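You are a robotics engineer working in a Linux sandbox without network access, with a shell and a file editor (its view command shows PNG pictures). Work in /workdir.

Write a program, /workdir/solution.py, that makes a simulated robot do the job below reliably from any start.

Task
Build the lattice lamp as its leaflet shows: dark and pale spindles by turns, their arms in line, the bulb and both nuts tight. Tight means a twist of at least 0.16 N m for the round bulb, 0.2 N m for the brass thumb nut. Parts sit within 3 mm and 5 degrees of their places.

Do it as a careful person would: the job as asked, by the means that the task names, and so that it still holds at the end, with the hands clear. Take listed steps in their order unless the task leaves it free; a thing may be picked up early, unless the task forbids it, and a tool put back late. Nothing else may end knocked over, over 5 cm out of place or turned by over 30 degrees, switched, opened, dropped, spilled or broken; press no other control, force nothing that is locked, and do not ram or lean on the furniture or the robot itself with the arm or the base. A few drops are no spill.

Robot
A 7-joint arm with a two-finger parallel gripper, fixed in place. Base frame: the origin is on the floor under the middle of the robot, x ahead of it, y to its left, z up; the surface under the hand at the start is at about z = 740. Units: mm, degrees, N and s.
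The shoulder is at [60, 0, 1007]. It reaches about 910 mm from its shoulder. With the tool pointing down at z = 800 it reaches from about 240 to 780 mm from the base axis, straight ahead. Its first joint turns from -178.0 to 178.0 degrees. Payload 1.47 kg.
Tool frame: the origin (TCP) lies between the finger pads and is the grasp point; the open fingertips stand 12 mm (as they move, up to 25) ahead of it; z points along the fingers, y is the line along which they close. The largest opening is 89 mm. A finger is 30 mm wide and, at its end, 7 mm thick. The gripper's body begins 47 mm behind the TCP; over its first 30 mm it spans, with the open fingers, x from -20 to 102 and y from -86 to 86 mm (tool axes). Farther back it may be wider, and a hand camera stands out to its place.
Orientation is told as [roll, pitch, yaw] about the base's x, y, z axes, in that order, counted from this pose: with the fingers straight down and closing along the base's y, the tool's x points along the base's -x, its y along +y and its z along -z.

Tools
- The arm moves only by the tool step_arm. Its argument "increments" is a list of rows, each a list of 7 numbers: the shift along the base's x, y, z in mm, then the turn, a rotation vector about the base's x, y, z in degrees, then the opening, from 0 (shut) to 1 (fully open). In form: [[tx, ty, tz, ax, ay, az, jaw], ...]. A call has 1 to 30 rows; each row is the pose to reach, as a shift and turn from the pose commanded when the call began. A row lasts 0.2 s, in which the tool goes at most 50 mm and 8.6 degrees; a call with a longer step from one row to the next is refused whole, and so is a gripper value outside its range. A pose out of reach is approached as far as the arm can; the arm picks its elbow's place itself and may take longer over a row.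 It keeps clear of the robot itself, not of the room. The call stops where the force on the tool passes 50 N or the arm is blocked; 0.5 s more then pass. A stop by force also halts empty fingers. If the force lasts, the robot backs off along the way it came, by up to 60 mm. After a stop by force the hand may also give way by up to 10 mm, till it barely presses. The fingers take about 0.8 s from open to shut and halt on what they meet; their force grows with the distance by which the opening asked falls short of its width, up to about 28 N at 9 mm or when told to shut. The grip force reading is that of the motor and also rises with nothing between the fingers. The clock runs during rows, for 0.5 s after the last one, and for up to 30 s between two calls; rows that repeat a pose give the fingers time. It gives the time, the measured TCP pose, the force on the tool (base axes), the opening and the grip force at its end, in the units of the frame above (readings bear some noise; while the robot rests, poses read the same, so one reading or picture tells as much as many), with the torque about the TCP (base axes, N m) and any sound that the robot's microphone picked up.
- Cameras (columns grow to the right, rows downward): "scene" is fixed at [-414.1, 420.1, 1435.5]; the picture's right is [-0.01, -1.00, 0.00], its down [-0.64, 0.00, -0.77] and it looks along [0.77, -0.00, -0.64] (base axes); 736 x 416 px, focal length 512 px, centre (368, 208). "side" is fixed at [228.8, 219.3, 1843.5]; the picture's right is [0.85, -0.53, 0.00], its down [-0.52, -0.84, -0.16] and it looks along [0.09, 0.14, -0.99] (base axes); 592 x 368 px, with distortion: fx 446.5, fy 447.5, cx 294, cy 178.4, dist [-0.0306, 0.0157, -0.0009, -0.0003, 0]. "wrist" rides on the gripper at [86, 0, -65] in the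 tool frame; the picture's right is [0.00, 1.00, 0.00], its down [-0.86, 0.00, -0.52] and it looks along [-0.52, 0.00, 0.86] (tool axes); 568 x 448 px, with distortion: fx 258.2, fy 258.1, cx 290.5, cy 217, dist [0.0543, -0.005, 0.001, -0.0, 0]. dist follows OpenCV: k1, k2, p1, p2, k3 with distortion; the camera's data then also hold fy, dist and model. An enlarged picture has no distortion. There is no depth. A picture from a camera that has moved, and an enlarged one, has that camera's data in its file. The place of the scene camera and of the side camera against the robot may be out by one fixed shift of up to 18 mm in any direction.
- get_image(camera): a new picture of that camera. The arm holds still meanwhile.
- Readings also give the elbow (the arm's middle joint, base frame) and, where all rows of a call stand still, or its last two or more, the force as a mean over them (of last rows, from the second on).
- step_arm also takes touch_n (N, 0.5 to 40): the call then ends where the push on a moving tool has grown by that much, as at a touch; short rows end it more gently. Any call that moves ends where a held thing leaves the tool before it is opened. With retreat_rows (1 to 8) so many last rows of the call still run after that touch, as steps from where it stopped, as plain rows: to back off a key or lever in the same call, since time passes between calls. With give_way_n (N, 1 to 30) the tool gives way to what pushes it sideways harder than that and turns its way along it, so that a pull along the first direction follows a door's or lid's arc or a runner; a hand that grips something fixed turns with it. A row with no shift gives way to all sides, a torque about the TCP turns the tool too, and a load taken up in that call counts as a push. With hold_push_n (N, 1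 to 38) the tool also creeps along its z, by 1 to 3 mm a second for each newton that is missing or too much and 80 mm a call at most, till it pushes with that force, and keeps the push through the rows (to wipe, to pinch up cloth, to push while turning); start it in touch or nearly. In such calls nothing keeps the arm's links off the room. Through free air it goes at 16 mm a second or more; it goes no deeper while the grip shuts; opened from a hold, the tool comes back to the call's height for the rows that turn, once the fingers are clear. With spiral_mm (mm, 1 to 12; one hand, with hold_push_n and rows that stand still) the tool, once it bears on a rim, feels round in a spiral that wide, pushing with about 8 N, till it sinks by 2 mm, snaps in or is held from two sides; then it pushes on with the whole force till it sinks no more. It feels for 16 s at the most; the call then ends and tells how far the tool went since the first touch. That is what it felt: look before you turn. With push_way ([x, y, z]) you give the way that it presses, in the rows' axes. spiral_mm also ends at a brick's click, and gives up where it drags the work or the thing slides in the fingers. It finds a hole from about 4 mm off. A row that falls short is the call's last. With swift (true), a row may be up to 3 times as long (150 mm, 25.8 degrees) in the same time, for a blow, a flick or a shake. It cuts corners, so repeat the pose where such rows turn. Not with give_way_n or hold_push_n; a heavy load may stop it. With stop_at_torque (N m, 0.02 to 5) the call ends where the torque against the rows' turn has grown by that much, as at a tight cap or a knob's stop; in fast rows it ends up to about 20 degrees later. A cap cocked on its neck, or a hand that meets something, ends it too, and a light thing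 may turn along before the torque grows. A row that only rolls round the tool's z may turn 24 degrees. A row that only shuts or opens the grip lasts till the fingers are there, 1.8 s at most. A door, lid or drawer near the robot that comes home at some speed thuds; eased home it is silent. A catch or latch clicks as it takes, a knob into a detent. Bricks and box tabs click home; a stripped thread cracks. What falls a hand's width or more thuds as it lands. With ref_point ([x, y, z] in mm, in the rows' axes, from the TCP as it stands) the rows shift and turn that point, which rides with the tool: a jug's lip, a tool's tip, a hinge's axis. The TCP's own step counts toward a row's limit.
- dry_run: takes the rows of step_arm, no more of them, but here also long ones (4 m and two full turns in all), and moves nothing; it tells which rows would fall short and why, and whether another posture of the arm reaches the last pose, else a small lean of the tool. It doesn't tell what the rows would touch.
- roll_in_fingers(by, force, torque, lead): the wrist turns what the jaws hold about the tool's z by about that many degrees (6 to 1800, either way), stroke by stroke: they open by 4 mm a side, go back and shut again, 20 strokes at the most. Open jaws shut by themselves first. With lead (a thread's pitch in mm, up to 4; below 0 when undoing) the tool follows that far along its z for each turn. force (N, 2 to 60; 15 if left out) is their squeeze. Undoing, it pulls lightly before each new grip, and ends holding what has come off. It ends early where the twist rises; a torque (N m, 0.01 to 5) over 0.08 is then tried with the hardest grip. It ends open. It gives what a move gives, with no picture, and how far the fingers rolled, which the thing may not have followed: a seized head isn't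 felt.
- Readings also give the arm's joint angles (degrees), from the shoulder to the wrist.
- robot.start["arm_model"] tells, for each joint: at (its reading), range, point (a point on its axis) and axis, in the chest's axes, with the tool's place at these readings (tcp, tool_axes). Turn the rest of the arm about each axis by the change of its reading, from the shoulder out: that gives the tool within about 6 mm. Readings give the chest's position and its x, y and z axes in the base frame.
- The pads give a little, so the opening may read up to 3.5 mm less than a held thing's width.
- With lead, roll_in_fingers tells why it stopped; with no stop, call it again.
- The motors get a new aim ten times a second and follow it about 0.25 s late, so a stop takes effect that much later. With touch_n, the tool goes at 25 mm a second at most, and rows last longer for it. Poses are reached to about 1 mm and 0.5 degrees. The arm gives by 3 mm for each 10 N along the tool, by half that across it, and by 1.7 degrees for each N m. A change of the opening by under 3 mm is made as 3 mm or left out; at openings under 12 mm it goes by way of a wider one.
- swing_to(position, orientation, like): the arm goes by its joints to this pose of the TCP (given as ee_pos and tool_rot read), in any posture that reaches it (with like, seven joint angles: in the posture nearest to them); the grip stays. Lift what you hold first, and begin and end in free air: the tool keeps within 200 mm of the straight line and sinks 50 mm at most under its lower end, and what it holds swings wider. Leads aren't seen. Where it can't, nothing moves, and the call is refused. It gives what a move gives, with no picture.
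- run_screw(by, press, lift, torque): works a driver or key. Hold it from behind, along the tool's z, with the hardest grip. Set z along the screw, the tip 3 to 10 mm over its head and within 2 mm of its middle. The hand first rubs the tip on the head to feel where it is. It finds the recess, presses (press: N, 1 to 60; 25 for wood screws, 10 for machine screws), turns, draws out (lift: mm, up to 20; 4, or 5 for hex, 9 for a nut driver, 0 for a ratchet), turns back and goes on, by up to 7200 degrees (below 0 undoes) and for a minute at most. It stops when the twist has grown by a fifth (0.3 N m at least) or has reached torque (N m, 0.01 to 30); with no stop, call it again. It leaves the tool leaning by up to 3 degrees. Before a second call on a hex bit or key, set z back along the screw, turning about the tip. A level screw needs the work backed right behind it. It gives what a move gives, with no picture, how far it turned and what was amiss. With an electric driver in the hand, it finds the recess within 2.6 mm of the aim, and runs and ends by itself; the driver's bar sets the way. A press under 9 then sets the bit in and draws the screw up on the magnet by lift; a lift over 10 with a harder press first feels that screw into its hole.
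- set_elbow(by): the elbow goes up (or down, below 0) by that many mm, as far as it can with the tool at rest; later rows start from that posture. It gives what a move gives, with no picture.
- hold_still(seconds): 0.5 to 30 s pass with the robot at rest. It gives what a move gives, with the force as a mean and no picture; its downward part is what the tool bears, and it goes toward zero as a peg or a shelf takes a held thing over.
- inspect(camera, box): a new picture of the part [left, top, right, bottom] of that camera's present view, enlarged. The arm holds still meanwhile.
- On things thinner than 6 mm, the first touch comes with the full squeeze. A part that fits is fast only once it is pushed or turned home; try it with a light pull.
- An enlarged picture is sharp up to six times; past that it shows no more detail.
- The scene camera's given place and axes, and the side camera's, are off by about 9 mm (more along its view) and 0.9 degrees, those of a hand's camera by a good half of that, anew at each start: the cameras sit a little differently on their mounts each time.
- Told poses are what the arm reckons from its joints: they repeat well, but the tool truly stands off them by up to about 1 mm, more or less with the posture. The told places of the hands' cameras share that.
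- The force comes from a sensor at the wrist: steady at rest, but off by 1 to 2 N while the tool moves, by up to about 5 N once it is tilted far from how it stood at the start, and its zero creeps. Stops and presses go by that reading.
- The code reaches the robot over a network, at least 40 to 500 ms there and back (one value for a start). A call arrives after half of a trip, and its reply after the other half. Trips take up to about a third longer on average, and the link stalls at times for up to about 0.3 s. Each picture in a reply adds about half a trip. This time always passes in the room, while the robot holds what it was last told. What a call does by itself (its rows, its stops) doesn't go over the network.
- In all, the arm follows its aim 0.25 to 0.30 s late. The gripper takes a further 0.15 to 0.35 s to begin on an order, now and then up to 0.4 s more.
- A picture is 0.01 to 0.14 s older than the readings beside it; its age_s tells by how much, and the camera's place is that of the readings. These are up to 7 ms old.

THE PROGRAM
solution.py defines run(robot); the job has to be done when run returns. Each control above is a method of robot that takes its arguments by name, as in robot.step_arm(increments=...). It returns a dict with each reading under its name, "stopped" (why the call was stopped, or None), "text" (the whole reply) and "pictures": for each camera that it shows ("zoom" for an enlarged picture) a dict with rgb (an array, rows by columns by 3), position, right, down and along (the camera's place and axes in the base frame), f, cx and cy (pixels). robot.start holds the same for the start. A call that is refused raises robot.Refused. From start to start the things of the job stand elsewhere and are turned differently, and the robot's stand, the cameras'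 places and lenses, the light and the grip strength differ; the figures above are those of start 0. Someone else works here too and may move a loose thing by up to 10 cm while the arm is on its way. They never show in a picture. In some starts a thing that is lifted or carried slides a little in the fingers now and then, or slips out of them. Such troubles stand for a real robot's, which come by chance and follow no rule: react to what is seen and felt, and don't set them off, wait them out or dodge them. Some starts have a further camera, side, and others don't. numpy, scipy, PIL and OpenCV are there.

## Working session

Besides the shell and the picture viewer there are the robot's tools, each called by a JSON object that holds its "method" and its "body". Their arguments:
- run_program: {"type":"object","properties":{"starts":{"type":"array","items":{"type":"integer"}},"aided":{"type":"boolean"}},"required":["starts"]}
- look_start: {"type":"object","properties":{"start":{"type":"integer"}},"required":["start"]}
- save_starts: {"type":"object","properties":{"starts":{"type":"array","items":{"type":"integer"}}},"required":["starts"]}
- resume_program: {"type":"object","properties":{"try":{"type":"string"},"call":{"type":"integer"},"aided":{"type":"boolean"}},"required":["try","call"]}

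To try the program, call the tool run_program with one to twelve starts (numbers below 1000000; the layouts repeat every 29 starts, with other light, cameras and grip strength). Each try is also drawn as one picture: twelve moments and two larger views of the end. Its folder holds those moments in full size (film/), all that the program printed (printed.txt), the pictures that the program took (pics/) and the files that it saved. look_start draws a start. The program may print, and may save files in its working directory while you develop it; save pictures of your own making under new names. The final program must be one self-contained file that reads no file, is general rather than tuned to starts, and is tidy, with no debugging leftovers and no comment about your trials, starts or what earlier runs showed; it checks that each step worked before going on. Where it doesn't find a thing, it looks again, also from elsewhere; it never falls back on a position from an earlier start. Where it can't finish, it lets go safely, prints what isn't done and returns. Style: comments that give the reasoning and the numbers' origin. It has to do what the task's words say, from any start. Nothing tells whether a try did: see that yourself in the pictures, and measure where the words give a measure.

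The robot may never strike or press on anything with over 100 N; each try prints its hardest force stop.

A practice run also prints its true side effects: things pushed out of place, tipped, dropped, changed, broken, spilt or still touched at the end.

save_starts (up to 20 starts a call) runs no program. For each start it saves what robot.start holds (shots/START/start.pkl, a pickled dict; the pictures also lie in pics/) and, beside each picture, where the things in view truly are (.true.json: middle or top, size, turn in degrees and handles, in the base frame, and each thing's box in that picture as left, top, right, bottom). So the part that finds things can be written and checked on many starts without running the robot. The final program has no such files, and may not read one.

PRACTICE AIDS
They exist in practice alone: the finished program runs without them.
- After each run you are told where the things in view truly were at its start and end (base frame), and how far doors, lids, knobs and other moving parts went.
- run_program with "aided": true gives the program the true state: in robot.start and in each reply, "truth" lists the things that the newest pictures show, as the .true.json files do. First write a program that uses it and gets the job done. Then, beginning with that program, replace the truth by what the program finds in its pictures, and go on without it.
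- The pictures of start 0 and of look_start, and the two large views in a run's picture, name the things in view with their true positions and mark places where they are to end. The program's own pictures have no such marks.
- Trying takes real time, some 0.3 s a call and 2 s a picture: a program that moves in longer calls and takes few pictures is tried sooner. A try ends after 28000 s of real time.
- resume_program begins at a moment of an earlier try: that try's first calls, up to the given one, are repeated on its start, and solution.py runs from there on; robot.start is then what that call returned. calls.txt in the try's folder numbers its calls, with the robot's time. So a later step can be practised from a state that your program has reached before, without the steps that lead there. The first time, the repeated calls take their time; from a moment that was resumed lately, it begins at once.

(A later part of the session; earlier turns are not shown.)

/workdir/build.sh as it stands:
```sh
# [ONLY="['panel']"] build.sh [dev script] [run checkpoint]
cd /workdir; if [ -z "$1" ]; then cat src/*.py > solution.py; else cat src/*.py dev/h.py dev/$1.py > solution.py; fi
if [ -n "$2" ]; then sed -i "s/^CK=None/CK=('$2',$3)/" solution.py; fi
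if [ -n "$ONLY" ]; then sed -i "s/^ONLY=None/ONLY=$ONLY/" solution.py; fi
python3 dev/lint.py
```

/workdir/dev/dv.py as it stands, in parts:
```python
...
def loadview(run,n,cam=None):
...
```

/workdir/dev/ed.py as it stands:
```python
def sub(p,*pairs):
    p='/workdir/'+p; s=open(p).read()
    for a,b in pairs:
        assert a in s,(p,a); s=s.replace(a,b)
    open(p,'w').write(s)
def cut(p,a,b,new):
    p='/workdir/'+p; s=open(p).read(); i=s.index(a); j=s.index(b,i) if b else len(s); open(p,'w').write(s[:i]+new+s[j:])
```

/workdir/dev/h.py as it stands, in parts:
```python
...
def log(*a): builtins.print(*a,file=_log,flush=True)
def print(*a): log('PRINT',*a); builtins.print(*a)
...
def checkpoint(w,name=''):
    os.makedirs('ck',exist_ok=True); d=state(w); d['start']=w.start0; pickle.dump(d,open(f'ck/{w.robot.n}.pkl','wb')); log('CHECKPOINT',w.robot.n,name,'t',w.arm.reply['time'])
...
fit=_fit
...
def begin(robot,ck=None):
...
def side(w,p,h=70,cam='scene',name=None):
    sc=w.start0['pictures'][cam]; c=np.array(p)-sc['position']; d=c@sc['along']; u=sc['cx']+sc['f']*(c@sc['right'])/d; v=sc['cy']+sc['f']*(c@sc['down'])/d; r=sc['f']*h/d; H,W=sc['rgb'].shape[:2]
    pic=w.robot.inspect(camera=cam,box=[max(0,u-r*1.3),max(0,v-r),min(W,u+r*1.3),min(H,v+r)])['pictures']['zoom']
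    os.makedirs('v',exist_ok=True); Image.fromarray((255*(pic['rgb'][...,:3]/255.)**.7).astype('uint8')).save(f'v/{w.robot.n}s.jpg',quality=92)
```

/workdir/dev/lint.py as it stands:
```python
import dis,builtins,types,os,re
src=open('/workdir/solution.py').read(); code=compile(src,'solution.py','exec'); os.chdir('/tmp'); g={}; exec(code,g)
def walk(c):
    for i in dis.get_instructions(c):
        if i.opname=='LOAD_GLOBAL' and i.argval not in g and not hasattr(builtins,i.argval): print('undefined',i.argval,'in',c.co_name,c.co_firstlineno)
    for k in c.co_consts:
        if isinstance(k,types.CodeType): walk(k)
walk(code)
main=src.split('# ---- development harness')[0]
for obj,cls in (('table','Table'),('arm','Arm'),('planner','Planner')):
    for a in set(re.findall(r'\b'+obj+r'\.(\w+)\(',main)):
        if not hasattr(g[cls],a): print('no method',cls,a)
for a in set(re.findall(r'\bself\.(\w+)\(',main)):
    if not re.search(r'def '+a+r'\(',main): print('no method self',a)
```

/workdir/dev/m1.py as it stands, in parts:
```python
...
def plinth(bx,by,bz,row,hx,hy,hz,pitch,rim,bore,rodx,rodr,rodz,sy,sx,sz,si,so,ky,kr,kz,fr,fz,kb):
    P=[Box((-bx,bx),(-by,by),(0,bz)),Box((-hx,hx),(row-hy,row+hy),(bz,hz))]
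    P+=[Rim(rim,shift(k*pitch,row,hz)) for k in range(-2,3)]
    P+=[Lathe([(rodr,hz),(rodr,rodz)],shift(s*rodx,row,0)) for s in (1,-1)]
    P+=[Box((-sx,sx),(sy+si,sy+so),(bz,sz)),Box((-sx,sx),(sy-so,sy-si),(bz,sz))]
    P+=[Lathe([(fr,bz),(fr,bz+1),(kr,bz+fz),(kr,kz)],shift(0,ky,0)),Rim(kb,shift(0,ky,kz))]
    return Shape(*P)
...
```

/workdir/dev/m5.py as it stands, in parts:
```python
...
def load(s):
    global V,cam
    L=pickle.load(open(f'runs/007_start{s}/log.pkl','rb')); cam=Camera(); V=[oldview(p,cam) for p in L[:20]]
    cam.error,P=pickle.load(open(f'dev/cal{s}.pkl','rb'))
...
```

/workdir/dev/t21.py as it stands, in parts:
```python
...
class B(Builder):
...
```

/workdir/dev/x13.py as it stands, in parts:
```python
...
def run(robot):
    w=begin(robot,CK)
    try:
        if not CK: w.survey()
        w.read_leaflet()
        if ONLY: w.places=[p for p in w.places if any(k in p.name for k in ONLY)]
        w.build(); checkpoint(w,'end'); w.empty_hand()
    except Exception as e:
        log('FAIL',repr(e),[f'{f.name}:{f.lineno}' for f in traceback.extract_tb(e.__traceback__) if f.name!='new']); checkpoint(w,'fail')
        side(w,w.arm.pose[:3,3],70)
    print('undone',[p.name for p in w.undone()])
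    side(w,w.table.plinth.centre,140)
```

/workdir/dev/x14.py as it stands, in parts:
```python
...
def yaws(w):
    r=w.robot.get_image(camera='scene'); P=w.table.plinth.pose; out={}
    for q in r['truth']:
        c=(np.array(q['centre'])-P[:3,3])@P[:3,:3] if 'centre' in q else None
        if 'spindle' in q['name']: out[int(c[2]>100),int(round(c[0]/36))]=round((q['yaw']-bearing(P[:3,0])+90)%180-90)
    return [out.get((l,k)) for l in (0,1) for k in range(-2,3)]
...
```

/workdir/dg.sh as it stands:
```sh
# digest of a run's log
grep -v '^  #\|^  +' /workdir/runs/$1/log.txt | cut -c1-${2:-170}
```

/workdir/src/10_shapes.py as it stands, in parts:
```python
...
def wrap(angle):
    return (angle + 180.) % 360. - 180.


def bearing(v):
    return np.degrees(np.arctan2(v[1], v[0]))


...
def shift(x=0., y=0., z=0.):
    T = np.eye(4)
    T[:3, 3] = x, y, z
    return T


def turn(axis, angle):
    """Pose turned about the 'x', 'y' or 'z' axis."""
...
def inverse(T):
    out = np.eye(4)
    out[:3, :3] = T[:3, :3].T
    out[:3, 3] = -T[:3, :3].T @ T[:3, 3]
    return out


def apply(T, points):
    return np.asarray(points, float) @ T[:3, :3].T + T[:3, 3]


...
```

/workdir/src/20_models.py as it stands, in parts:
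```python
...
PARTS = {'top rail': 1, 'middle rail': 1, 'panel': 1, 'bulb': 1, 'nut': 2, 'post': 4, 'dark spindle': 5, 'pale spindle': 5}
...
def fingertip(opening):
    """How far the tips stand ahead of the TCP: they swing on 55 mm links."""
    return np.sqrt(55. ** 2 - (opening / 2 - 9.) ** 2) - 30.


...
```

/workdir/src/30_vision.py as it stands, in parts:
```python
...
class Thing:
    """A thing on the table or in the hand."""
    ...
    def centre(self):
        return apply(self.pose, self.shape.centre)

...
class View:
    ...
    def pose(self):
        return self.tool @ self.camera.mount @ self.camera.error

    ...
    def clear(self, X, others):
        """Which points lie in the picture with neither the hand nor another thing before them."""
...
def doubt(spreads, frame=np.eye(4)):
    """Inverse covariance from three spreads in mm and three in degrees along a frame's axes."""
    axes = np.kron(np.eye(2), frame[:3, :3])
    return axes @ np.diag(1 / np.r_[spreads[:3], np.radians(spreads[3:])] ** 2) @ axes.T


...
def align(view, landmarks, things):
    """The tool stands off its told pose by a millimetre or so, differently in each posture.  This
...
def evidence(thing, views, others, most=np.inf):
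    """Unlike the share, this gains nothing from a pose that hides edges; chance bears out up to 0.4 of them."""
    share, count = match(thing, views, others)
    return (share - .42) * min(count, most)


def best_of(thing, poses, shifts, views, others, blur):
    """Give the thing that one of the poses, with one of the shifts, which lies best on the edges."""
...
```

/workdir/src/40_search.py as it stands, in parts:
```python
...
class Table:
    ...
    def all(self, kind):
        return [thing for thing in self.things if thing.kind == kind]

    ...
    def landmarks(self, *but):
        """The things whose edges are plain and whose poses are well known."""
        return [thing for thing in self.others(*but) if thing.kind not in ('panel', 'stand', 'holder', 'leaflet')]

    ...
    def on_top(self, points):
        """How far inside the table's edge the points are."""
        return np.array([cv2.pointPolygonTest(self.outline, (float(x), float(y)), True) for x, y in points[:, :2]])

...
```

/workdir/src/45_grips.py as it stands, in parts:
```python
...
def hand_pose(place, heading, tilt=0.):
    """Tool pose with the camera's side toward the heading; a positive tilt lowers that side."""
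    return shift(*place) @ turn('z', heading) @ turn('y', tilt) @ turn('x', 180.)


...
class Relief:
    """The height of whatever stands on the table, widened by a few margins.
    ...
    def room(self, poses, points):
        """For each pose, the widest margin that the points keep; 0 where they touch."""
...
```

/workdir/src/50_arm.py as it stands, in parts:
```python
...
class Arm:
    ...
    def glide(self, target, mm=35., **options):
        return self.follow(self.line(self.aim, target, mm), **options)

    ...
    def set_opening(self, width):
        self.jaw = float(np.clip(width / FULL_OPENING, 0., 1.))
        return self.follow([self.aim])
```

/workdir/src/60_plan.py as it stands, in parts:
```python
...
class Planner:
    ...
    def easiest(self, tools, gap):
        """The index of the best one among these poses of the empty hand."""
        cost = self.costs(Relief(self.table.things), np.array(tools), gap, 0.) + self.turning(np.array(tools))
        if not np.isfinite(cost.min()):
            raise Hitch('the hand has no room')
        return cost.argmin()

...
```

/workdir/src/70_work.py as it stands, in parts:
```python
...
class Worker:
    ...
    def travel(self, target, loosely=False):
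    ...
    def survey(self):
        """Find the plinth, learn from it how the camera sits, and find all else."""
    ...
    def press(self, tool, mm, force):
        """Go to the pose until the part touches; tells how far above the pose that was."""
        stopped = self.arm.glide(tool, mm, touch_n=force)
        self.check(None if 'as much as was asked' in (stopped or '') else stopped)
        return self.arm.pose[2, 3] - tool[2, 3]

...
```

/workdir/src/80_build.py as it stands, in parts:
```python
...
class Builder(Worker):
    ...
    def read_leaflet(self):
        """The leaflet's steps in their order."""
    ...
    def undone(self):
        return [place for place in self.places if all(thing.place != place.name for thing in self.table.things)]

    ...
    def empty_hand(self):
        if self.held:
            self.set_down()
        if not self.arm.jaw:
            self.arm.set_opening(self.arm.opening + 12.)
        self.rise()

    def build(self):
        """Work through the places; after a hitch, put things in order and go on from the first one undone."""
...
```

```bash
cd /workdir && sed -n 1,40p dev/dv.py | cut -c1-260; cat dev/t22.py | cut -c1-220
```

```text
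import sys, glob, pickle, time, json
sys.path.insert(0,'/workdir/dev')
from PIL import Image
import functools
for _f in sorted(glob.glob('/workdir/src/*.py')): exec(compile(open(_f).read(),_f,'exec'))
if 'finger_screen' not in globals():
    @functools.lru_cache(None)
    def finger_screen(w): return Shape(*[Box((-17,17),sorted((s*(w/2-1),s*(w/2+14))),(-45,27)) for s in (1,-1)])
    SHAPES={}
_C=Camera
def Camera():
    c=_C.__new__(_C); c.mount=shift(86,0,-65)@turn('z',90)@turn('x',-31.13); c.error=np.eye(4); c.table_tone=np.array([5.05,.03,.12],np.float32); return c
def oldview(p,cam):
    T=np.eye(4); T[:3,:3]=p['R']; T[:3,3]=p['p']; return View(p,T,p['width'],cam)
def overlay(view,things,others=(),s=2,crop=True,gamma=.7,pad=12):
    im=cv2.resize((255*(view.rgb/255.)**gamma).astype('uint8'),None,fx=s,fy=s,interpolation=cv2.INTER_CUBIC); al=[]
    for t in things:
        X,n=view.outline(t.shape,t.pose,[o for o in others if o is not t]); uv=(view.project(X)[0]+.5)*s-.5; al.append(uv)
        for u in uv: cv2.circle(im,(int(round(u[0])),int(round(u[1]))),1 if s>1.5 else 0,(0,255,255),-1)
    if crop and sum(map(len,al)):
        al=np.vstack(al); lo=np.maximum(al.min(0)-pad*s,0).astype(int); hi=(al.max(0)+pad*s).astype(int); im=im[lo[1]:hi[1],lo[0]:hi[0]]
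    return im
def hs(ims):
    h=max(i.shape[0] for i in ims); return np.hstack([np.pad(i,((0,h-i.shape[0]),(0,2),(0,0))) for i in ims])
def vs(ims):
    w=max(i.shape[1] for i in ims); return np.vstack([np.pad(i,((0,2),(0,w-i.shape[1]),(0,0))) for i in ims])
def sv(im,n='m'): Image.fromarray(im).save(f'/workdir/v/{n}.png')
def show(T): return np.r_[T[:3,3].round(1), Rotation.from_matrix(T[:3,:3]).as_euler('xyz',degrees=True).round(2)].tolist()
def tune(build,dims,thing,views,others=(),steps=(1.,.5,.25,.1),fixed=(),refit=None):
    "coordinate search of dims on a sharp edge score"
    def score():
        thing.shape=SHAPES[thing.kind]=build(**dims); tot=0;n=0
        for v in views:
            X,nn=v.outline(thing.shape,thing.pose,others,gap=3.)
            if len(X)<3: continue
            o,s,sg=v.nearest_edges(X,nn,slack); tot+=(s*(np.exp(-.5*(o/sg)**2)-.4)).sum()
        return tot
    for st in steps:
        slack=max(st*.9,.25)
        for rep in range(2):
# scores of sight for filled and for empty places
exec(open('/workdir/dev/t21.py').read().split('for run in sys.argv')[0])
def score(w,p,V):
    table,goal=w.table,w.goal(p)[1]; thing=Thing(p.kind,goal)
    others=[o for o in table.things if o.kind!=thing.kind or np.linalg.norm(o.centre-thing.centre)>20.]
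    best_of(thing, [goal], np.arange(0., 11., 1.5)[:, None] * UP, V, others, 1.)
    if 'spindle' in thing.kind:
        keep=table.things; table.things=others; table.find_arms(thing, V); table.things=keep
    fit(thing, V, others, doubt([.3, .3, 3., .1, .1, .1] if p.kind in THREADS else [1.5, 1.5, 1.5, 1.5, 1.5, 5.]))
    return match(thing,V,others)
for run in sys.argv[1:]:
    txt=open(glob.glob(f'/workdir/runs/*{run}')[-1]+'/log.txt').read(); groups={}
    for m in re.finditer(r'^judge (\d+) (.*?) (True|False)',txt,re.M): groups.setdefault(int(m[1]),[]).append(m[2])
    ns=sorted(int(os.path.basename(f)[:-4]) for f in glob.glob(glob.glob(f'/workdir/runs/*{run}')[-1]+'/v/*.pkl'))
    res={}
    for n,names in groups.items():
        k=ns.index(n); sel=[n]
        while len(names)>1 and sel[0]-ns[k-1]<=5 and len(sel)<5: k-=1; sel.insert(0,ns[k])
        v0=loadview(run,sel[0]); V=[v0]+[loadview(run,j,v0.camera) for j in sel[1:]]; w=B(v0)
        for v in V: align(v,[t for t in w.table.things if t.place or t.kind=='plinth'])
        ref=match(w.table.plinth,V,w.table.others(w.table.plinth))[0]
        P=[p for p in w.places if p.name in names and p.kind!='panel']
        if not P: continue
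        last=max(w.places.index(p) if False else [q.name for q in w.places].index(p.name) for p in P)
        E=[p for p in w.places[last+1:last+3] if p.kind!='panel' and not (p.name.startswith('upper sp') and not any(t.place=='middle rail' for t in w.table.things) and 'middle rail' not in names)]
        for tag,L in (('full',P),('empty',E)):
            for p in L:
                s,c=score(w,p,V)
                if c>80: res.setdefault((len(V)>1,tag),[]).append(f"{p.kind.split()[0][:2] if 'rail' not in p.kind else 'ra'}{100*s:.0f}")
        res.setdefault((len(V)>1,'plinth'),[]).append(f'{100*ref:.0f}')
    for k in sorted(res): print(run[1:],'multi' if k[0] else 'single',k[1],' '.join(res[k]),flush=True)
```

```bash
cd /workdir && sed -n 1,12p dev/t21.py | cut -c1-250; grep -n "def loadview" -A8 dev/dv.py | cut -c1-250
cat > dev/t28.py <<'E'
# the arms' yaw as line_up_arms sees it
exec(open('/workdir/dev/t21.py').read().split('for run in sys.argv')[0])
for run in sys.argv[1:]:
    d=glob.glob(f'/workdir/runs/*{run}')[-1]; txt=open(d+'/log.txt').read()
    n0=int(re.findall(r'judge (\d+) right nut True',txt)[-1])
    ns=[n for n in sorted(int(os.path.basename(f)[:-4]) for f in glob.glob(d+'/v/*.pkl')) if n>n0][:4]
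    v0=loadview(run,ns[0]); V=[v0]+[loadview(run,j,v0.camera) for j in ns[1:]]; w=B(v0); table=w.table; t0=time.time()
    for v in V: align(v,table.landmarks(),table.things)
    T=pickle.load(open(d+f'/v/{ns[-1]}.pkl','rb'))['truth']; out=[]
    for spindle in table.all('dark spindle') + table.all('pale spindle'):
        seen, others = Thing(spindle.kind, spindle.pose), table.others(spindle); views=V
        turned = [Thing(seen.kind, seen.pose @ turn('z', yaw)) for yaw in range(-88, 89, 8)]
        seen.pose = max(turned, key=lambda trial: evidence(trial, views, others)).pose
        best_of(seen, [seen.pose @ turn('z', yaw) for yaw in range(-8, 9, 4)], np.zeros((1, 3)), views, others, 1.)
        fit(seen, views, others, doubt([1., 1., .5, .5, .5, 5.]), (1.2, .7, .5, .4, .3))
        y=wrap(2 * bearing((inverse(spindle.pose) @ seen.pose)[:3, 0])) / 2
        q=min((q for q in T if 'spindle' in q['name']),key=lambda q:np.linalg.norm(q['centre']-spindle.centre))
        out.append(f"{y:.1f}({wrap(2*(q['yaw']-bearing(spindle.pose[:3,0])))/2:.1f})")
    print(run,f'{time.time()-t0:.0f}s',' '.join(out),flush=True)
E
python3 dev/t28.py 031_start11 031_start9 031_start5 031_start12 030_start6 030_start7 029_start19 029_start4 029_start0
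```

```text
# offline judge test on the multi-view sets
exec(open('/workdir/dev/dv.py').read())
import re,os
class B(Builder):
    def __init__(s,v):
        s.table=Table(v.camera); s.table.things=v.things; s.table.plinth=v.things[0]; s.table.outline=v.d['outline']; s.tight={'bulb','left nut','right nut'}
        s.arm=type('A',(),{'shoulder':np.array([60.,0,1007])}); s.read_leaflet()
def true_error(v,t):
    T=[q for q in (v.d['truth'] or []) if q.get('name','').replace('bored ','')==t.kind and 'centre' in q]
    return min([np.linalg.norm(q['centre']-t.centre) for q in T],default=-1)
for run in sys.argv[1:]:
    txt=open(glob.glob(f'/workdir/runs/*{run}')[-1]+'/log.txt').read(); groups={}
65:def loadview(run,n,cam=None):
66-    d=pickle.load(open(sorted(glob.glob(f'/workdir/runs/*{run}'))[-1]+f'/v/{n}.pkl','rb'))
67-    if cam is None: cam=Camera(); cam.error=d['error']; cam.mount=d.get('mount',cam.mount); cam.table_tone=d['tone']
68-    if d['pic']['rgb'].ndim<3: d['pic']['rgb']=cv2.imdecode(d['pic']['rgb'],1)
69-    v=View(d['pic'],d['tool'],d['opening'],cam); v.d=d
70-    v.things=[Thing(k,T) for k,T,b in d['things']]
71-    for t,x in zip(v.things,d['things']): t.place=x[2][0] if isinstance(x[2],tuple) else x[2]
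72-    v.held=None if d['held'] is None else v.things[d['held']]
73-    return v
031_start11 19s -0.7(-0.0) 0.5(-0.0) 27.7(26.0) -0.3(-0.1) -4.4(-1.1) -0.4(-1.0) 0.1(-1.0) -0.3(-1.1) -0.3(-0.1) -1.6(-1.1)
031_start9 17s 0.8(0.1) 0.0(-0.9) -0.3(0.1) 1.7(0.0) -0.8(0.0) 0.4(0.1) -2.1(-0.9) 0.1(-1.0) 0.6(-1.0) -0.5(0.0)
031_start5 17s 0.1(0.2) 0.0(0.2) 0.2(0.2) 1.6(0.3) 0.6(-0.7) 0.4(0.2) -0.0(0.2) 0.8(0.3) 0.5(0.3) -0.2(0.3)
031_start12 17s -1.7(0.1) 0.5(0.1) 1.3(-0.9) -1.4(-1.0) -1.0(-1.0) -0.4(0.1) 1.4(0.1) -2.3(-2.0) -2.7(-2.0) -0.1(-1.0)
030_start6 18s 0.8(0.2) 0.8(0.2) 1.4(0.2) 1.2(0.3) 0.7(0.3) -0.1(0.2) 0.2(0.2) 0.2(0.3) 0.2(0.3) -0.5(0.3)
030_start7 19s -0.2(0.1) 0.8(0.1) -0.5(0.1) 1.3(0.1) -1.9(0.1) 0.7(0.1) -0.3(0.1) 0.4(0.1) 0.3(0.1) -0.1(0.1)
029_start19 18s 0.9(-0.7) 0.3(-0.7) -5.2(-6.7) 0.7(-0.6) -4.5(-5.6) 2.4(1.3) 0.2(0.3) 2.5(2.4) 0.3(-0.6) 5.0(4.4)
029_start4 19s 0.4(0.2) 0.4(0.2) -1.7(0.2) 1.2(0.2) 0.5(0.2) 0.6(0.2) 0.5(0.2) 0.5(0.2) 0.7(0.2) 0.5(0.2)
029_start0 18s -0.0(0.5) -1.2(0.5) -0.1(-0.5) -1.2(-0.6) -0.1(-0.6) 0.0(0.5) 0.1(-0.5) -0.0(0.4) -0.2(0.4) 0.9(0.4)
```

```bash
cd /workdir && cat > dev/x15.py <<'E'
# full run with injected trouble: wrong beliefs about three things, and spindles built in turned
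CK=None
ONLY=None
PATIENCE=4
def run(robot):
    w=begin(robot,CK)
    rng=np.random.default_rng(int(abs(w.start0['ee_pos'][0])*10))
    try:
        if not CK:
            w.survey(); tb=w.table; done=set()
            for k in rng.permutation(len(tb.things)):
                t=tb.things[k]
                if t.kind not in PARTS or t.kind in done or len(done)>2: continue
                if any(np.linalg.norm((o.centre-t.centre)[:2])<o.shape.radius and o.kind in('rack','pegs','holder') for o in tb.things): continue
                group=[t]+(tb.all('stand') if t.kind=='panel' else []); rel=Relief(tb.others(*group))
                for _ in range(40):
                    a=rng.uniform(0,6.28); S=shift(*rng.uniform(40,100)*np.array([np.cos(a),np.sin(a)]))
                    if all(rel.room([shift(z=9)@S@g.pose],g.shape.skin)[0]>=8 for g in group) and tb.on_top(apply(S,t.centre)[None])[0]>40 and np.linalg.norm((apply(S,t.centre)-w.arm.shoulder)[:2])<760:
                        for g in group: g.pose=S@g.pose
                        done.add(t.kind); log('PRINT belief moved',t.kind,S[:2,3].round(),t.centre.round()); break
        w.read_leaflet()
        names=rng.permutation([p.name for p in w.places if 'spindle' in p.name])[:3]; yaws=dict(zip(names,rng.choice([-1,1],3)*[9,24,42])); log('PRINT turned',yaws)
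        w.places=[p._replace(pose=p.pose@turn('z',yaws.get(p.name,0.))) for p in w.places]
        old=w.line_up_arms
        def line():
            for t in w.table.things:
                if t.place in yaws: t.pose=t.pose@turn('z',-yaws.pop(t.place))
            old()
        w.line_up_arms=line
        w.build(); checkpoint(w,'end'); w.empty_hand()
    except Exception as e:
        log('FAIL',repr(e),[f'{f.name}:{f.lineno}' for f in traceback.extract_tb(e.__traceback__) if f.name!='new']); checkpoint(w,'fail')
        side(w,w.arm.pose[:3,3],70)
    print('undone',[p.name for p in w.undone()],[t.place for t in w.askew])
    side(w,w.table.plinth.centre,140)
E
bash build.sh x15
```

```text
(no output)
```

{"method": "run_program", "body": {"starts": [13,15,16,17], "aided": true}}

```text
start 13: the program ran to its end; ended at 709 s after 393 calls; force stops 0; side effects: none; picture: runs/033_start13/film.png
truly, at the start (base frame, mm): weighted lamp plinth middle [438.0, 371.0, 845.0], turned -39.0 degrees; dark spindle middle [160.0, 749.0, 780.0], turned 104.0 degrees; dark spindle middle [240.0, 742.0, 780.0], turned 34.0 degrees; dark spindle middle [293.0, 682.0, 780.0], turned 111.0 degrees; dark spindle middle [334.0, 622.0, 780.0], turned 104.0 degrees; dark spindle middle [326.0, 544.0, 791.0], turned -45.0 degrees; pale spindle middle [511.0, 178.0, 791.0], turned -41.0 degrees; pale spindle middle [547.0, 147.0, 791.0], turned -41.0 degrees; pale spindle middle [583.0, 115.0, 791.0], turned -41.0 degrees; pale spindle middle [696.0, -23.0, 780.0], turned 126.0 degrees; pale spindle middle [760.0, 8.0, 780.0], turned -29.0 degrees; bored post middle [424.0, 547.0, 771.0], turned 122.0 degrees; bored post middle [215.0, 597.0, 767.0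], turned 157.0 degrees; bored post middle [501.0, 487.0, 771.0], turned -63.0 degrees; bored post middle [235.0, 314.0, 771.0], turned -42.0 degrees; middle rail middle [22.0, 551.0, 750.0], turned -34.0 degrees
truly, at the end (base frame, mm): weighted lamp plinth middle [438.0, 371.0, 845.0], turned -39.0 degrees; dark spindle middle [160.0, 749.0, 780.0], turned 104.0 degrees; dark spindle middle [240.0, 742.0, 780.0], turned 34.0 degrees; dark spindle middle [356.0, 384.0, 813.0], turned 131.0 degrees; dark spindle middle [334.0, 622.0, 780.0], turned 104.0 degrees; dark spindle middle [467.0, 292.0, 813.0], turned -39.0 degrees; pale spindle middle [511.0, 178.0, 791.0], turned -41.0 degrees; pale spindle middle [439.0, 315.0, 813.0], turned 141.0 degrees; pale spindle middle [583.0, 115.0, 791.0], turned -41.0 degrees; pale spindle middle [696.0, -23.0, 780.0], turned 126.0 degrees; pale spindle middle [760.0, 8.0, 780.0], turned -29.0 degrees; bored post middle [424.0, 547.0, 771.0], turned 122.0 degrees; bored post middle [215.0, 597.0, 767.0], turned 157.0 degrees; bored post middle [491.0, 272.0, 813.0], turned -88.0 degrees; bored post middle [332.0, 403.0, 813.0], turned -52.0 degrees; middle rail middle [22.0, 551.0, 750.0], turned -34.0 degrees
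bulb: the part is not where it was
lower spindle 4: the part is not seen to sit right
lower spindle 3: no grip has room
lower spindle 3: no grip has room
lower spindle 3: no grip has room
lower spindle 3: no grip has room
undone ['lower spindle 3', 'lower spindle 2', 'middle rail', 'upper left post', 'upper right post', 'upper spindle 5', 'upper spindle 1', 'upper spindle 4', 'upper spindle 3', 'upper spindle 2', 'top rail', 'left nut', 'right nut', 'panel'] []

start 15: the program ran to its end; ended at 1042 s after 523 calls; force stops 0; side effects: none; picture: runs/033_start15/film.png
truly, at the start (base frame, mm): weighted lamp plinth middle [458.0, 319.0, 845.0], turned -42.0 degrees; dark spindle middle [309.0, 733.0, 780.0], turned -96.0 degrees; dark spindle middle [272.0, 664.0, 791.0], turned -45.0 degrees; dark spindle middle [375.0, 658.0, 780.0], turned 164.0 degrees; dark spindle middle [340.0, 597.0, 791.0], turned -45.0 degrees; dark spindle middle [501.0, 499.0, 780.0], turned 0.0 degrees; pale spindle middle [609.0, 203.0, 791.0], turned -49.0 degrees; pale spindle middle [572.0, 97.0, 780.0], turned 99.0 degrees; pale spindle middle [672.0, 130.0, 791.0], turned -49.0 degrees; pale spindle middle [703.0, 94.0, 791.0], turned -49.0 degrees; pale spindle middle [748.0, -28.0, 780.0], turned 66.0 degrees; bored post middle [302.0, 564.0, 763.0], turned 178.0 degrees; bored post middle [148.0, 605.0, 771.0], turned 56.0 degrees; bored post middle [149.0, 371.0, 771.0], turned -86.0 degrees; bored post middle [443.0, 639.0, 771.0], turned -70.0 degrees; middle rail middle [198.0, 453.0, 750.0], turned -45.0 degrees
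truly, at the end (base frame, mm): weighted lamp plinth middle [458.0, 319.0, 845.0], turned -42.0 degrees; dark spindle middle [377.0, 337.0, 813.0], turned -43.0 degrees; dark spindle middle [483.0, 240.0, 813.0], turned 146.0 degrees; dark spindle middle [375.0, 658.0, 780.0], turned 164.0 degrees; dark spindle middle [340.0, 597.0, 791.0], turned -45.0 degrees; dark spindle middle [430.0, 288.0, 813.0], turned -42.0 degrees; pale spindle middle [403.0, 313.0, 813.0], turned -42.0 degrees; pale spindle middle [572.0, 97.0, 780.0], turned 99.0 degrees; pale spindle middle [672.0, 130.0, 791.0], turned -49.0 degrees; pale spindle middle [457.0, 264.0, 813.0], turned 137.0 degrees; pale spindle middle [748.0, -28.0, 780.0], turned 66.0 degrees; bored post middle [506.0, 218.0, 895.0], turned 96.0 degrees; bored post middle [354.0, 358.0, 895.0], turned 59.0 degrees; bored post middle [354.0, 358.0, 813.0], turned -133.0 degrees; bored post middle [505.0, 218.0, 813.0], turned -52.0 degrees; middle rail middle [430.0, 288.0, 854.0], turned -42.0 degrees
lower spindle 3: the part is not where it was
upper left post: the part is not where it was
upper spindle 5: no grip has room
upper spindle 5: no grip has room
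upper spindle 5: no grip has room
upper spindle 5: no grip has room
undone ['upper spindle 5', 'upper spindle 1', 'upper spindle 4', 'upper spindle 3', 'upper spindle 2', 'top rail', 'left nut', 'right nut', 'panel'] []

start 16: the program ran to its end; ended at 609 s after 343 calls; force stops 0; side effects: none; picture: runs/033_start16/film.png
truly, at the start (base frame, mm): weighted lamp plinth middle [504.0, -116.0, 845.0], turned -88.0 degrees; dark spindle middle [622.0, 359.0, 780.0], turned -163.0 degrees; dark spindle middle [655.0, 268.0, 780.0], turned 132.0 degrees; dark spindle middle [560.0, 202.0, 791.0], turned -100.0 degrees; dark spindle middle [657.0, 171.0, 780.0], turned -119.0 degrees; dark spindle middle [544.0, 107.0, 791.0], turned -100.0 degrees; pale spindle middle [468.0, -318.0, 791.0], turned -95.0 degrees; pale spindle middle [464.0, -366.0, 791.0], turned -95.0 degrees; pale spindle middle [460.0, -414.0, 791.0], turned -95.0 degrees; pale spindle middle [456.0, -461.0, 791.0], turned -95.0 degrees; pale spindle middle [452.0, -509.0, 791.0], turned -95.0 degrees; bored post middle [495.0, 382.0, 771.0], turned 89.0 degrees; bored post middle [393.0, 233.0, 751.0], turned 94.0 degrees; bored post middle [414.0, 293.0, 771.0], turned 105.0 degrees; bored post middle [613.0, -44.0, 771.0], turned -85.0 degrees; middle rail middle [304.0, 171.0, 750.0], turned -89.0 degrees
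truly, at the end (base frame, mm): weighted lamp plinth middle [504.0, -116.0, 845.0], turned -88.0 degrees; dark spindle middle [622.0, 359.0, 780.0], turned -163.0 degrees; dark spindle middle [655.0, 268.0, 780.0], turned 132.0 degrees; dark spindle middle [465.0, -190.0, 813.0], turned -88.0 degrees; dark spindle middle [462.0, -118.0, 813.0], turned -88.0 degrees; dark spindle middle [459.0, -46.0, 813.0], turned 92.0 degrees; pale spindle middle [468.0, -318.0, 791.0], turned -95.0 degrees; pale spindle middle [464.0, -366.0, 791.0], turned -95.0 degrees; pale spindle middle [460.0, -414.0, 791.0], turned -95.0 degrees; pale spindle middle [456.0, -461.0, 791.0], turned -95.0 degrees; pale spindle middle [463.0, -154.0, 813.0], turned 92.0 degrees; bored post middle [495.0, 382.0, 771.0], turned 89.0 degrees; bored post middle [393.0, 233.0, 751.0], turned 94.0 degrees; bored post middle [458.0, -15.0, 813.0], turned 105.0 degrees; bored post middle [465.0, -221.0, 813.0], turned -98.0 degrees; middle rail middle [304.0, 171.0, 750.0], turned -89.0 degrees
lower spindle 2: no grip has room
lower spindle 2: no grip has room
lower spindle 2: no grip has room
lower spindle 2: no grip has room
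undone ['lower spindle 2', 'middle rail', 'upper left post', 'upper right post', 'upper spindle 5', 'upper spindle 1', 'upper spindle 4', 'upper spindle 3', 'upper spindle 2', 'top rail', 'left nut', 'right nut', 'panel'] []

start 17: the program ran to its end; ended at 503 s after 229 calls; force stops 0; side effects: none; picture: runs/033_start17/film.png
truly, at the start (base frame, mm): weighted lamp plinth middle [542.0, 342.0, 845.0], turned -46.0 degrees; dark spindle middle [368.0, 687.0, 780.0], turned 22.0 degrees; dark spindle middle [330.0, 610.0, 791.0], turned -45.0 degrees; dark spindle middle [421.0, 614.0, 780.0], turned -107.0 degrees; dark spindle middle [484.0, 606.0, 780.0], turned -137.0 degrees; dark spindle middle [432.0, 508.0, 791.0], turned -45.0 degrees; pale spindle middle [602.0, 107.0, 780.0], turned 137.0 degrees; pale spindle middle [688.0, 135.0, 791.0], turned -50.0 degrees; pale spindle middle [719.0, 98.0, 791.0], turned -50.0 degrees; pale spindle middle [750.0, 61.0, 791.0], turned -50.0 degrees; pale spindle middle [774.0, -70.0, 780.0], turned 56.0 degrees; bored post middle [353.0, 516.0, 763.0], turned 80.0 degrees; bored post middle [224.0, 521.0, 771.0], turned 146.0 degrees; bored post middle [290.0, 730.0, 771.0], turned -60.0 degrees; bored post middle [164.0, 553.0, 751.0], turned 125.0 degrees; middle rail middle [185.0, 397.0, 750.0], turned 167.0 degrees
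truly, at the end (base frame, mm): weighted lamp plinth middle [542.0, 342.0, 845.0], turned -46.0 degrees; dark spindle middle [368.0, 687.0, 780.0], turned 22.0 degrees; dark spindle middle [330.0, 610.0, 791.0], turned -45.0 degrees; dark spindle middle [421.0, 614.0, 780.0], turned -107.0 degrees; dark spindle middle [484.0, 606.0, 780.0], turned -137.0 degrees; dark spindle middle [432.0, 508.0, 791.0], turned -45.0 degrees; pale spindle middle [602.0, 107.0, 780.0], turned 137.0 degrees; pale spindle middle [688.0, 135.0, 791.0], turned -50.0 degrees; pale spindle middle [719.0, 98.0, 791.0], turned -50.0 degrees; pale spindle middle [750.0, 61.0, 791.0], turned -50.0 degrees; pale spindle middle [774.0, -70.0, 780.0], turned 56.0 degrees; bored post middle [353.0, 516.0, 763.0], turned 80.0 degrees; bored post middle [440.0, 386.0, 813.0], turned 147.0 degrees; bored post middle [583.0, 239.0, 813.0], turned -119.0 degrees; bored post middle [164.0, 553.0, 751.0], turned 125.0 degrees; middle rail middle [185.0, 397.0, 750.0], turned 167.0 degrees
lower spindle 5: no grip has room
lower spindle 5: no grip has room
lower spindle 5: no grip has room
lower spindle 5: no grip has room
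undone ['lower spindle 5', 'lower spindle 1', 'lower spindle 4', 'lower spindle 3', 'lower spindle 2', 'middle rail', 'upper left post', 'upper right post', 'upper spindle 5', 'upper spindle 1', 'upper spindle 4', 'upper spindle 3', 'upper spindle 2', 'top rail', 'left nut', 'right nut', 'panel'] []
```

```bash
cd /workdir; for s in 13 15 16 17; do echo == $s; bash dg.sh 033_start$s 170 | awk '/PRINT|False|^\+|recognise|FAIL/' | head -24; done
```

```text
== 13
recognise 66s missing {} gone []
PRINT belief moved post [-19.  67.] [404. 613. 771.]
PRINT belief moved bulb [78. -3.] [ 718. -111.  758.]
PRINT belief moved top rail [-4. 54.] [320. 244. 758.]
PRINT turned {np.str_('lower spindle 1'): np.int64(-9), np.str_('lower spindle 3'): np.int64(-24), np.str_('upper spindle 5'): np.int64(-42)}
plan bulb cost 7.1 tilt 60 final False take [728.9, -95.9, 775.2, -179.6, -10.4, -126.4] put [588.3, -19.5, 807.8, 180.0, 60.0, -60.0] 0.1s
PRINT bulb: the part is not where it was
recognise 1s missing {} gone []
+ bulb 0.39/0.68 [620.2, -139.5, 745.3, 2.1, 70.4, 60.0] 
plan bulb cost 5.9 tilt 48 final False take [650.9, -90.8, 774.8, 179.3, -22.4, -121.6] put [587.6, -18.3, 809.7, 180.0, 48.0, -60.0] 0.1s
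plan bulb cost 2.9 tilt 48 final False take [651.1, -91.0, 775.3, 179.2, -22.4, -121.8] put [587.6, -18.3, 809.7, 180.0, 48.0, -60.0] 0.1s
judge 303 lower spindle 4 False 0.83/527 [-1.6, 1.1, 1.9, -0.1, -0.4, 0.3] TRUE [1.5, -1.1, -1.4] tilt 0 vs 0.4 yaw 0.3
PRINT lower spindle 4: the part is not seen to sit right
recognise 2s missing {} gone []
+ top rail 0.23/0.57 [323.9, 189.7, 740.0, 0.0, 0.0, 108.2] 
PRINT lower spindle 3: no grip has room
recognise 0s missing {} gone []
PRINT lower spindle 3: no grip has room
recognise 0s missing {} gone []
PRINT lower spindle 3: no grip has room
recognise 0s missing {} gone []
PRINT lower spindle 3: no grip has room
PRINT undone ['lower spindle 3', 'lower spindle 2', 'middle rail', 'upper left post', 'upper right post', 'upper spindle 5', 'upper spindle 1', 'upper spindle 4', 'upper 
== 15
recognise 56s missing {} gone []
PRINT belief moved post [-22.  35.] [126. 640. 771.]
PRINT belief moved top rail [ 32. -26.] [327. 219. 757.]
PRINT belief moved dark spindle [ 35. -58.] [535. 441. 780.]
PRINT turned {np.str_('lower spindle 5'): np.int64(9), np.str_('upper spindle 3'): np.int64(-24), np.str_('upper spindle 5'): np.int64(-42)}
PRINT lower spindle 3: the part is not where it was
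recognise 12s missing {} gone []
+ dark spindle 0.27/0.64 [501.2, 499.0, 739.7, 0.0, -0.0, 0.7] TRUE [-0.2, 0.0, 0.3] tilt 0 vs 0.0 yaw -0.7
PRINT upper left post: the part is not where it was
recognise 6s missing {} gone []
+ post 0.32/0.71 [148.4, 605.2, 740.1, -0.0, -0.0, 0.0] TRUE [-0.3, -0.2, -0.1] tilt 0 vs 0.0
PRINT upper spindle 5: no grip has room
recognise 0s missing {} gone []
PRINT upper spindle 5: no grip has room
recognise 0s missing {} gone []
PRINT upper spindle 5: no grip has room
recognise 0s missing {} gone []
PRINT upper spindle 5: no grip has room
PRINT undone ['upper spindle 5', 'upper spindle 1', 'upper spindle 4', 'upper spindle 3', 'upper spindle 2', 'top rail', 'left nut', 'right nut', 'panel'] []
== 16
recognise 60s missing {} gone []
PRINT belief moved panel [-1. 60.] [ 638. -305.  829.]
PRINT belief moved nut [-34. -64.] [ 325. -189.  752.]
PRINT belief moved top rail [ 85. -39.] [ 374. -172.  758.]
PRINT turned {np.str_('upper spindle 2'): np.int64(-9), np.str_('upper spindle 4'): np.int64(24), np.str_('lower spindle 2'): np.int64(42)}
PRINT lower spindle 2: no grip has room
recognise 0s missing {} gone []
PRINT lower spindle 2: no grip has room
recognise 0s missing {} gone []
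PRINT lower spindle 2: no grip has room
recognise 0s missing {} gone []
PRINT lower spindle 2: no grip has room
PRINT undone ['lower spindle 2', 'middle rail', 'upper left post', 'upper right post', 'upper spindle 5', 'upper spindle 1', 'upper spindle 4', 'upper spindle 3', 'upper 
== 17
recognise 60s missing {} gone []
PRINT belief moved post [ 23. -89.] [188. 464. 752.]
PRINT belief moved middle rail [-45.  19.] [141. 416. 750.]
PRINT belief moved pale spindle [ 18. -40.] [ 792. -112.  780.]
PRINT turned {np.str_('lower spindle 2'): np.int64(9), np.str_('lower spindle 1'): np.int64(-24), np.str_('lower spindle 5'): np.int64(-42)}
PRINT lower spindle 5: no grip has room
recognise 0s missing {} gone []
PRINT lower spindle 5: no grip has room
recognise 0s missing {} gone []
PRINT lower spindle 5: no grip has room
recognise 0s missing {} gone []
PRINT lower spindle 5: no grip has room
PRINT undone ['lower spindle 5', 'lower spindle 1', 'lower spindle 4', 'lower spindle 3', 'lower spindle 2', 'middle rail', 'upper left post', 'upper right post', 'upper 
```

```bash
cd /workdir && cat > /tmp/e.py <<'E'
exec(open('dev/ed.py').read())
cut('dev/x15.py',"        names=rng.permutation","        w.line_up_arms=line",'''        old=w.line_up_arms; todo=[True]
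        def spoil(spindle,aside,depth):
            arm=w.arm; arm.set_opening(0.)
            options=[(side[:3,1],side@hand_pose((aside,8.75,40.),90.*np.sign(tilt),tilt)@shift(16.*np.sign(tilt),0,2.-fingertip(0.))) for side in (spindle.pose,spindle.pose@turn('z',180.)) for tilt in (30.,40.,50.,-40.,-50.)]
            outward,tool=options[w.planner.easiest([shift(*16.*way)@pose for way,pose in options],2.)]
            w.travel(shift(*16.*outward)@tool); w.press(shift(*-depth*outward)@tool,.7,5.); arm.glide(shift(*16.*outward)@tool,3.); log('PRINT spoiled',spindle.place,aside,depth)
        def line():
            if todo:
                todo.clear(); checkpoint(w,'LINE'); S=[t for t in w.table.things if 'spindle' in t.kind and t.place[-1] in '234']
                for k,depth in zip(rng.permutation(len(S)),(2.,7.)): spoil(S[k],rng.choice([-13.,13.]),depth)
            old()
''')
E
python3 /tmp/e.py; bash build.sh x15
```

```text
(no output)
```

{"method": "run_program", "body": {"starts": [13,15,16,17], "aided": true}}

```text
start 13: the program ran to its end; ended at 2166 s after 1066 calls; force stops 0; side effects: none; picture: runs/034_start13/film.png
truly, at the start (base frame, mm): weighted lamp plinth middle [438.0, 371.0, 845.0], turned -39.0 degrees; dark spindle middle [160.0, 749.0, 780.0], turned 104.0 degrees; dark spindle middle [240.0, 742.0, 780.0], turned 34.0 degrees; dark spindle middle [293.0, 682.0, 780.0], turned 111.0 degrees; dark spindle middle [334.0, 622.0, 780.0], turned 104.0 degrees; dark spindle middle [326.0, 544.0, 791.0], turned -45.0 degrees; pale spindle middle [511.0, 178.0, 791.0], turned -41.0 degrees; pale spindle middle [547.0, 147.0, 791.0], turned -41.0 degrees; pale spindle middle [583.0, 115.0, 791.0], turned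 -41.0 degrees; pale spindle middle [696.0, -23.0, 780.0], turned 126.0 degrees; pale spindle middle [760.0, 8.0, 780.0], turned -29.0 degrees; bored post middle [424.0, 547.0, 771.0], turned 122.0 degrees; bored post middle [215.0, 597.0, 767.0], turned 157.0 degrees; bored post middle [501.0, 487.0, 771.0], turned -63.0 degrees; bored post middle [235.0, 314.0, 771.0], turned -42.0 degrees; middle rail middle [22.0, 551.0, 750.0], turned -34.0 degrees
truly, at the end (base frame, mm): weighted lamp plinth middle [438.0, 370.0, 845.0], turned -40.0 degrees; dark spindle middle [438.0, 315.0, 895.0], turned -40.0 degrees; dark spindle middle [383.0, 361.0, 895.0], turned -51.0 degrees; dark spindle middle [355.0, 384.0, 813.0], turned 141.0 degrees; dark spindle middle [411.0, 338.0, 813.0], turned 148.0 degrees; dark spindle middle [467.0, 292.0, 813.0], turned 140.0 degrees; pale spindle middle [439.0, 315.0, 813.0], turned 140.0 degrees; pale spindle middle [383.0, 361.0, 813.0], turned 141.0 degrees; pale spindle middle [355.0, 384.0, 895.0], turned -42.0 degrees; pale spindle middle [411.0, 338.0, 895.0], turned 140.0 degrees; pale spindle middle [466.0, 292.0, 895.0], turned -40.0 degrees; bored post middle [490.0, 272.0, 895.0], turned 126.0 degrees; bored post middle [490.0, 272.0, 813.0], turned -95.0 degrees; bored post middle [332.0, 403.0, 895.0], turned -67.0 degrees; bored post middle [332.0, 403.0, 813.0], turned -53.0 degrees; middle rail middle [411.0, 338.0, 854.0], turned -40.0 degrees
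bulb: the part is not where it was
lower spindle 4: the part is not seen to sit right
upper right post: the part is not where it was
upper spindle 4: the part is not where it was
upper spindle 2: the part slipped out
panel: the hand has no room
panel: the hand has no room
panel: the hand has no room
undone [] ['lower spindle 3', 'upper spindle 2']

start 15: the program ran to its end; ended at 2152 s after 955 calls; force stops 0; side effects: none; picture: runs/034_start15/film.png
truly, at the start (base frame, mm): weighted lamp plinth middle [458.0, 319.0, 845.0], turned -42.0 degrees; dark spindle middle [309.0, 733.0, 780.0], turned -96.0 degrees; dark spindle middle [272.0, 664.0, 791.0], turned -45.0 degrees; dark spindle middle [375.0, 658.0, 780.0], turned 164.0 degrees; dark spindle middle [340.0, 597.0, 791.0], turned -45.0 degrees; dark spindle middle [501.0, 499.0, 780.0], turned 0.0 degrees; pale spindle middle [609.0, 203.0, 791.0], turned -49.0 degrees; pale spindle middle [572.0, 97.0, 780.0], turned 99.0 degrees; pale spindle middle [672.0, 130.0, 791.0], turned -49.0 degrees; pale spindle middle [703.0, 94.0, 791.0], turned -49.0 degrees; pale spindle middle [748.0, -28.0, 780.0], turned 66.0 degrees; bored post middle [302.0, 564.0, 763.0], turned 178.0 degrees; bored post middle [148.0, 605.0, 771.0], turned 56.0 degrees; bored post middle [149.0, 371.0, 771.0], turned -86.0 degrees; bored post middle [443.0, 639.0, 771.0], turned -70.0 degrees; middle rail middle [198.0, 453.0, 750.0], turned -45.0 degrees
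truly, at the end (base frame, mm): weighted lamp plinth middle [458.0, 319.0, 845.0], turned -42.0 degrees; dark spindle middle [456.0, 264.0, 895.0], turned 138.0 degrees; dark spindle middle [430.0, 288.0, 813.0], turned -43.0 degrees; dark spindle middle [403.0, 313.0, 895.0], turned -43.0 degrees; dark spindle middle [483.0, 240.0, 813.0], turned 137.0 degrees; dark spindle middle [377.0, 337.0, 813.0], turned 137.0 degrees; pale spindle middle [403.0, 313.0, 813.0], turned 137.0 degrees; pale spindle middle [483.0, 240.0, 895.0], turned 137.0 degrees; pale spindle middle [376.0, 337.0, 895.0], turned -42.0 degrees; pale spindle middle [456.0, 264.0, 813.0], turned 137.0 degrees; pale spindle middle [430.0, 289.0, 895.0], turned 137.0 degrees; bored post middle [505.0, 219.0, 895.0], turned 94.0 degrees; bored post middle [506.0, 218.0, 813.0], turned 28.0 degrees; bored post middle [354.0, 358.0, 813.0], turned -133.0 degrees; bored post middle [354.0, 358.0, 895.0], turned -70.0 degrees; middle rail middle [430.0, 288.0, 854.0], turned -42.0 degrees
lower left post: the part is not where it was
upper right post: the part is not where it was
upper spindle 3: the part is not where it was
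top rail: the part is not where it was
left nut: the fingers did not close on the part
panel: the hand has no room
undone [] []

start 16: the program ran to its end; ended at 1418 s after 849 calls; force stops 0; side effects: lat post on the floor; picture: runs/034_start16/film.png
truly, at the start (base frame, mm): weighted lamp plinth middle [504.0, -116.0, 845.0], turned -88.0 degrees; dark spindle middle [622.0, 359.0, 780.0], turned -163.0 degrees; dark spindle middle [655.0, 268.0, 780.0], turned 132.0 degrees; dark spindle middle [560.0, 202.0, 791.0], turned -100.0 degrees; dark spindle middle [657.0, 171.0, 780.0], turned -119.0 degrees; dark spindle middle [544.0, 107.0, 791.0], turned -100.0 degrees; pale spindle middle [468.0, -318.0, 791.0], turned -95.0 degrees; pale spindle middle [464.0, -366.0, 791.0], turned -95.0 degrees; pale spindle middle [460.0, -414.0, 791.0], turned -95.0 degrees; pale spindle middle [456.0, -461.0, 791.0], turned -95.0 degrees; pale spindle middle [452.0, -509.0, 791.0], turned -95.0 degrees; bored post middle [495.0, 382.0, 771.0], turned 89.0 degrees; bored post middle [393.0, 233.0, 751.0], turned 94.0 degrees; bored post middle [414.0, 293.0, 771.0], turned 105.0 degrees; bored post middle [613.0, -44.0, 771.0], turned -85.0 degrees; middle rail middle [304.0, 171.0, 750.0], turned -89.0 degrees
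truly, at the end (base frame, mm): weighted lamp plinth middle [504.0, -116.0, 845.0], turned -88.0 degrees; dark spindle middle [622.0, 359.0, 780.0], turned -163.0 degrees; dark spindle middle [655.0, 268.0, 780.0], turned 132.0 degrees; dark spindle middle [464.0, -189.0, 813.0], turned -88.0 degrees; dark spindle middle [462.0, -118.0, 813.0], turned -88.0 degrees; dark spindle middle [459.0, -46.0, 813.0], turned 92.0 degrees; pale spindle middle [468.0, -318.0, 791.0], turned -95.0 degrees; pale spindle middle [460.0, -81.0, 813.0], turned 92.0 degrees; pale spindle middle [460.0, -414.0, 791.0], turned -95.0 degrees; pale spindle middle [456.0, -461.0, 791.0], turned -95.0 degrees; pale spindle middle [463.0, -154.0, 813.0], turned 92.0 degrees; bored post middle [458.0, -14.0, 813.0], turned 90.0 degrees; bored post middle [361.0, 196.0, 11.0], turned -66.0 degrees; bored post middle [465.0, -221.0, 813.0], turned 134.0 degrees; bored post middle [457.0, -15.0, 895.0], turned -87.0 degrees; middle rail middle [462.0, -117.0, 854.0], turned -88.0 degrees
upper right post: the part slipped out
upper right post: no such part is to be seen
upper right post: the part is not where it was
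upper right post: no grip has room
undone ['upper right post', 'upper spindle 5', 'upper spindle 1', 'upper spindle 4', 'upper spindle 3', 'upper spindle 2', 'top rail', 'left nut', 'right nut', 'panel'] []

start 17: the program ran to its end; ended at 2460 s after 1051 calls; force stops 0; side effects: none; picture: runs/034_start17/film.png
truly, at the start (base frame, mm): weighted lamp plinth middle [542.0, 342.0, 845.0], turned -46.0 degrees; dark spindle middle [368.0, 687.0, 780.0], turned 22.0 degrees; dark spindle middle [330.0, 610.0, 791.0], turned -45.0 degrees; dark spindle middle [421.0, 614.0, 780.0], turned -107.0 degrees; dark spindle middle [484.0, 606.0, 780.0], turned -137.0 degrees; dark spindle middle [432.0, 508.0, 791.0], turned -45.0 degrees; pale spindle middle [602.0, 107.0, 780.0], turned 137.0 degrees; pale spindle middle [688.0, 135.0, 791.0], turned -50.0 degrees; pale spindle middle [719.0, 98.0, 791.0], turned -50.0 degrees; pale spindle middle [750.0, 61.0, 791.0], turned -50.0 degrees; pale spindle middle [774.0, -70.0, 780.0], turned 56.0 degrees; bored post middle [353.0, 516.0, 763.0], turned 80.0 degrees; bored post middle [224.0, 521.0, 771.0], turned 146.0 degrees; bored post middle [290.0, 730.0, 771.0], turned -60.0 degrees; bored post middle [164.0, 553.0, 751.0], turned 125.0 degrees; middle rail middle [185.0, 397.0, 750.0], turned 167.0 degrees
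truly, at the end (base frame, mm): weighted lamp plinth middle [541.0, 343.0, 845.0], turned -46.0 degrees; dark spindle middle [486.0, 339.0, 895.0], turned 128.0 degrees; dark spindle middle [461.0, 365.0, 813.0], turned -45.0 degrees; dark spindle middle [511.0, 313.0, 813.0], turned -48.0 degrees; dark spindle middle [536.0, 287.0, 895.0], turned 133.0 degrees; dark spindle middle [561.0, 261.0, 813.0], turned 133.0 degrees; pale spindle middle [536.0, 287.0, 813.0], turned -46.0 degrees; pale spindle middle [461.0, 365.0, 895.0], turned -34.0 degrees; pale spindle middle [486.0, 339.0, 813.0], turned 131.0 degrees; pale spindle middle [561.0, 261.0, 895.0], turned -49.0 degrees; pale spindle middle [511.0, 313.0, 895.0], turned 131.0 degrees; bored post middle [440.0, 387.0, 895.0], turned -35.0 degrees; bored post middle [440.0, 387.0, 813.0], turned 147.0 degrees; bored post middle [582.0, 239.0, 813.0], turned -119.0 degrees; bored post middle [582.0, 239.0, 895.0], turned 136.0 degrees; middle rail middle [511.0, 313.0, 854.0], turned 134.0 degrees
middle rail: the part is not where it was
upper spindle 3: the part is not where it was
undone [] ['upper spindle 2', 'upper spindle 1']
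```

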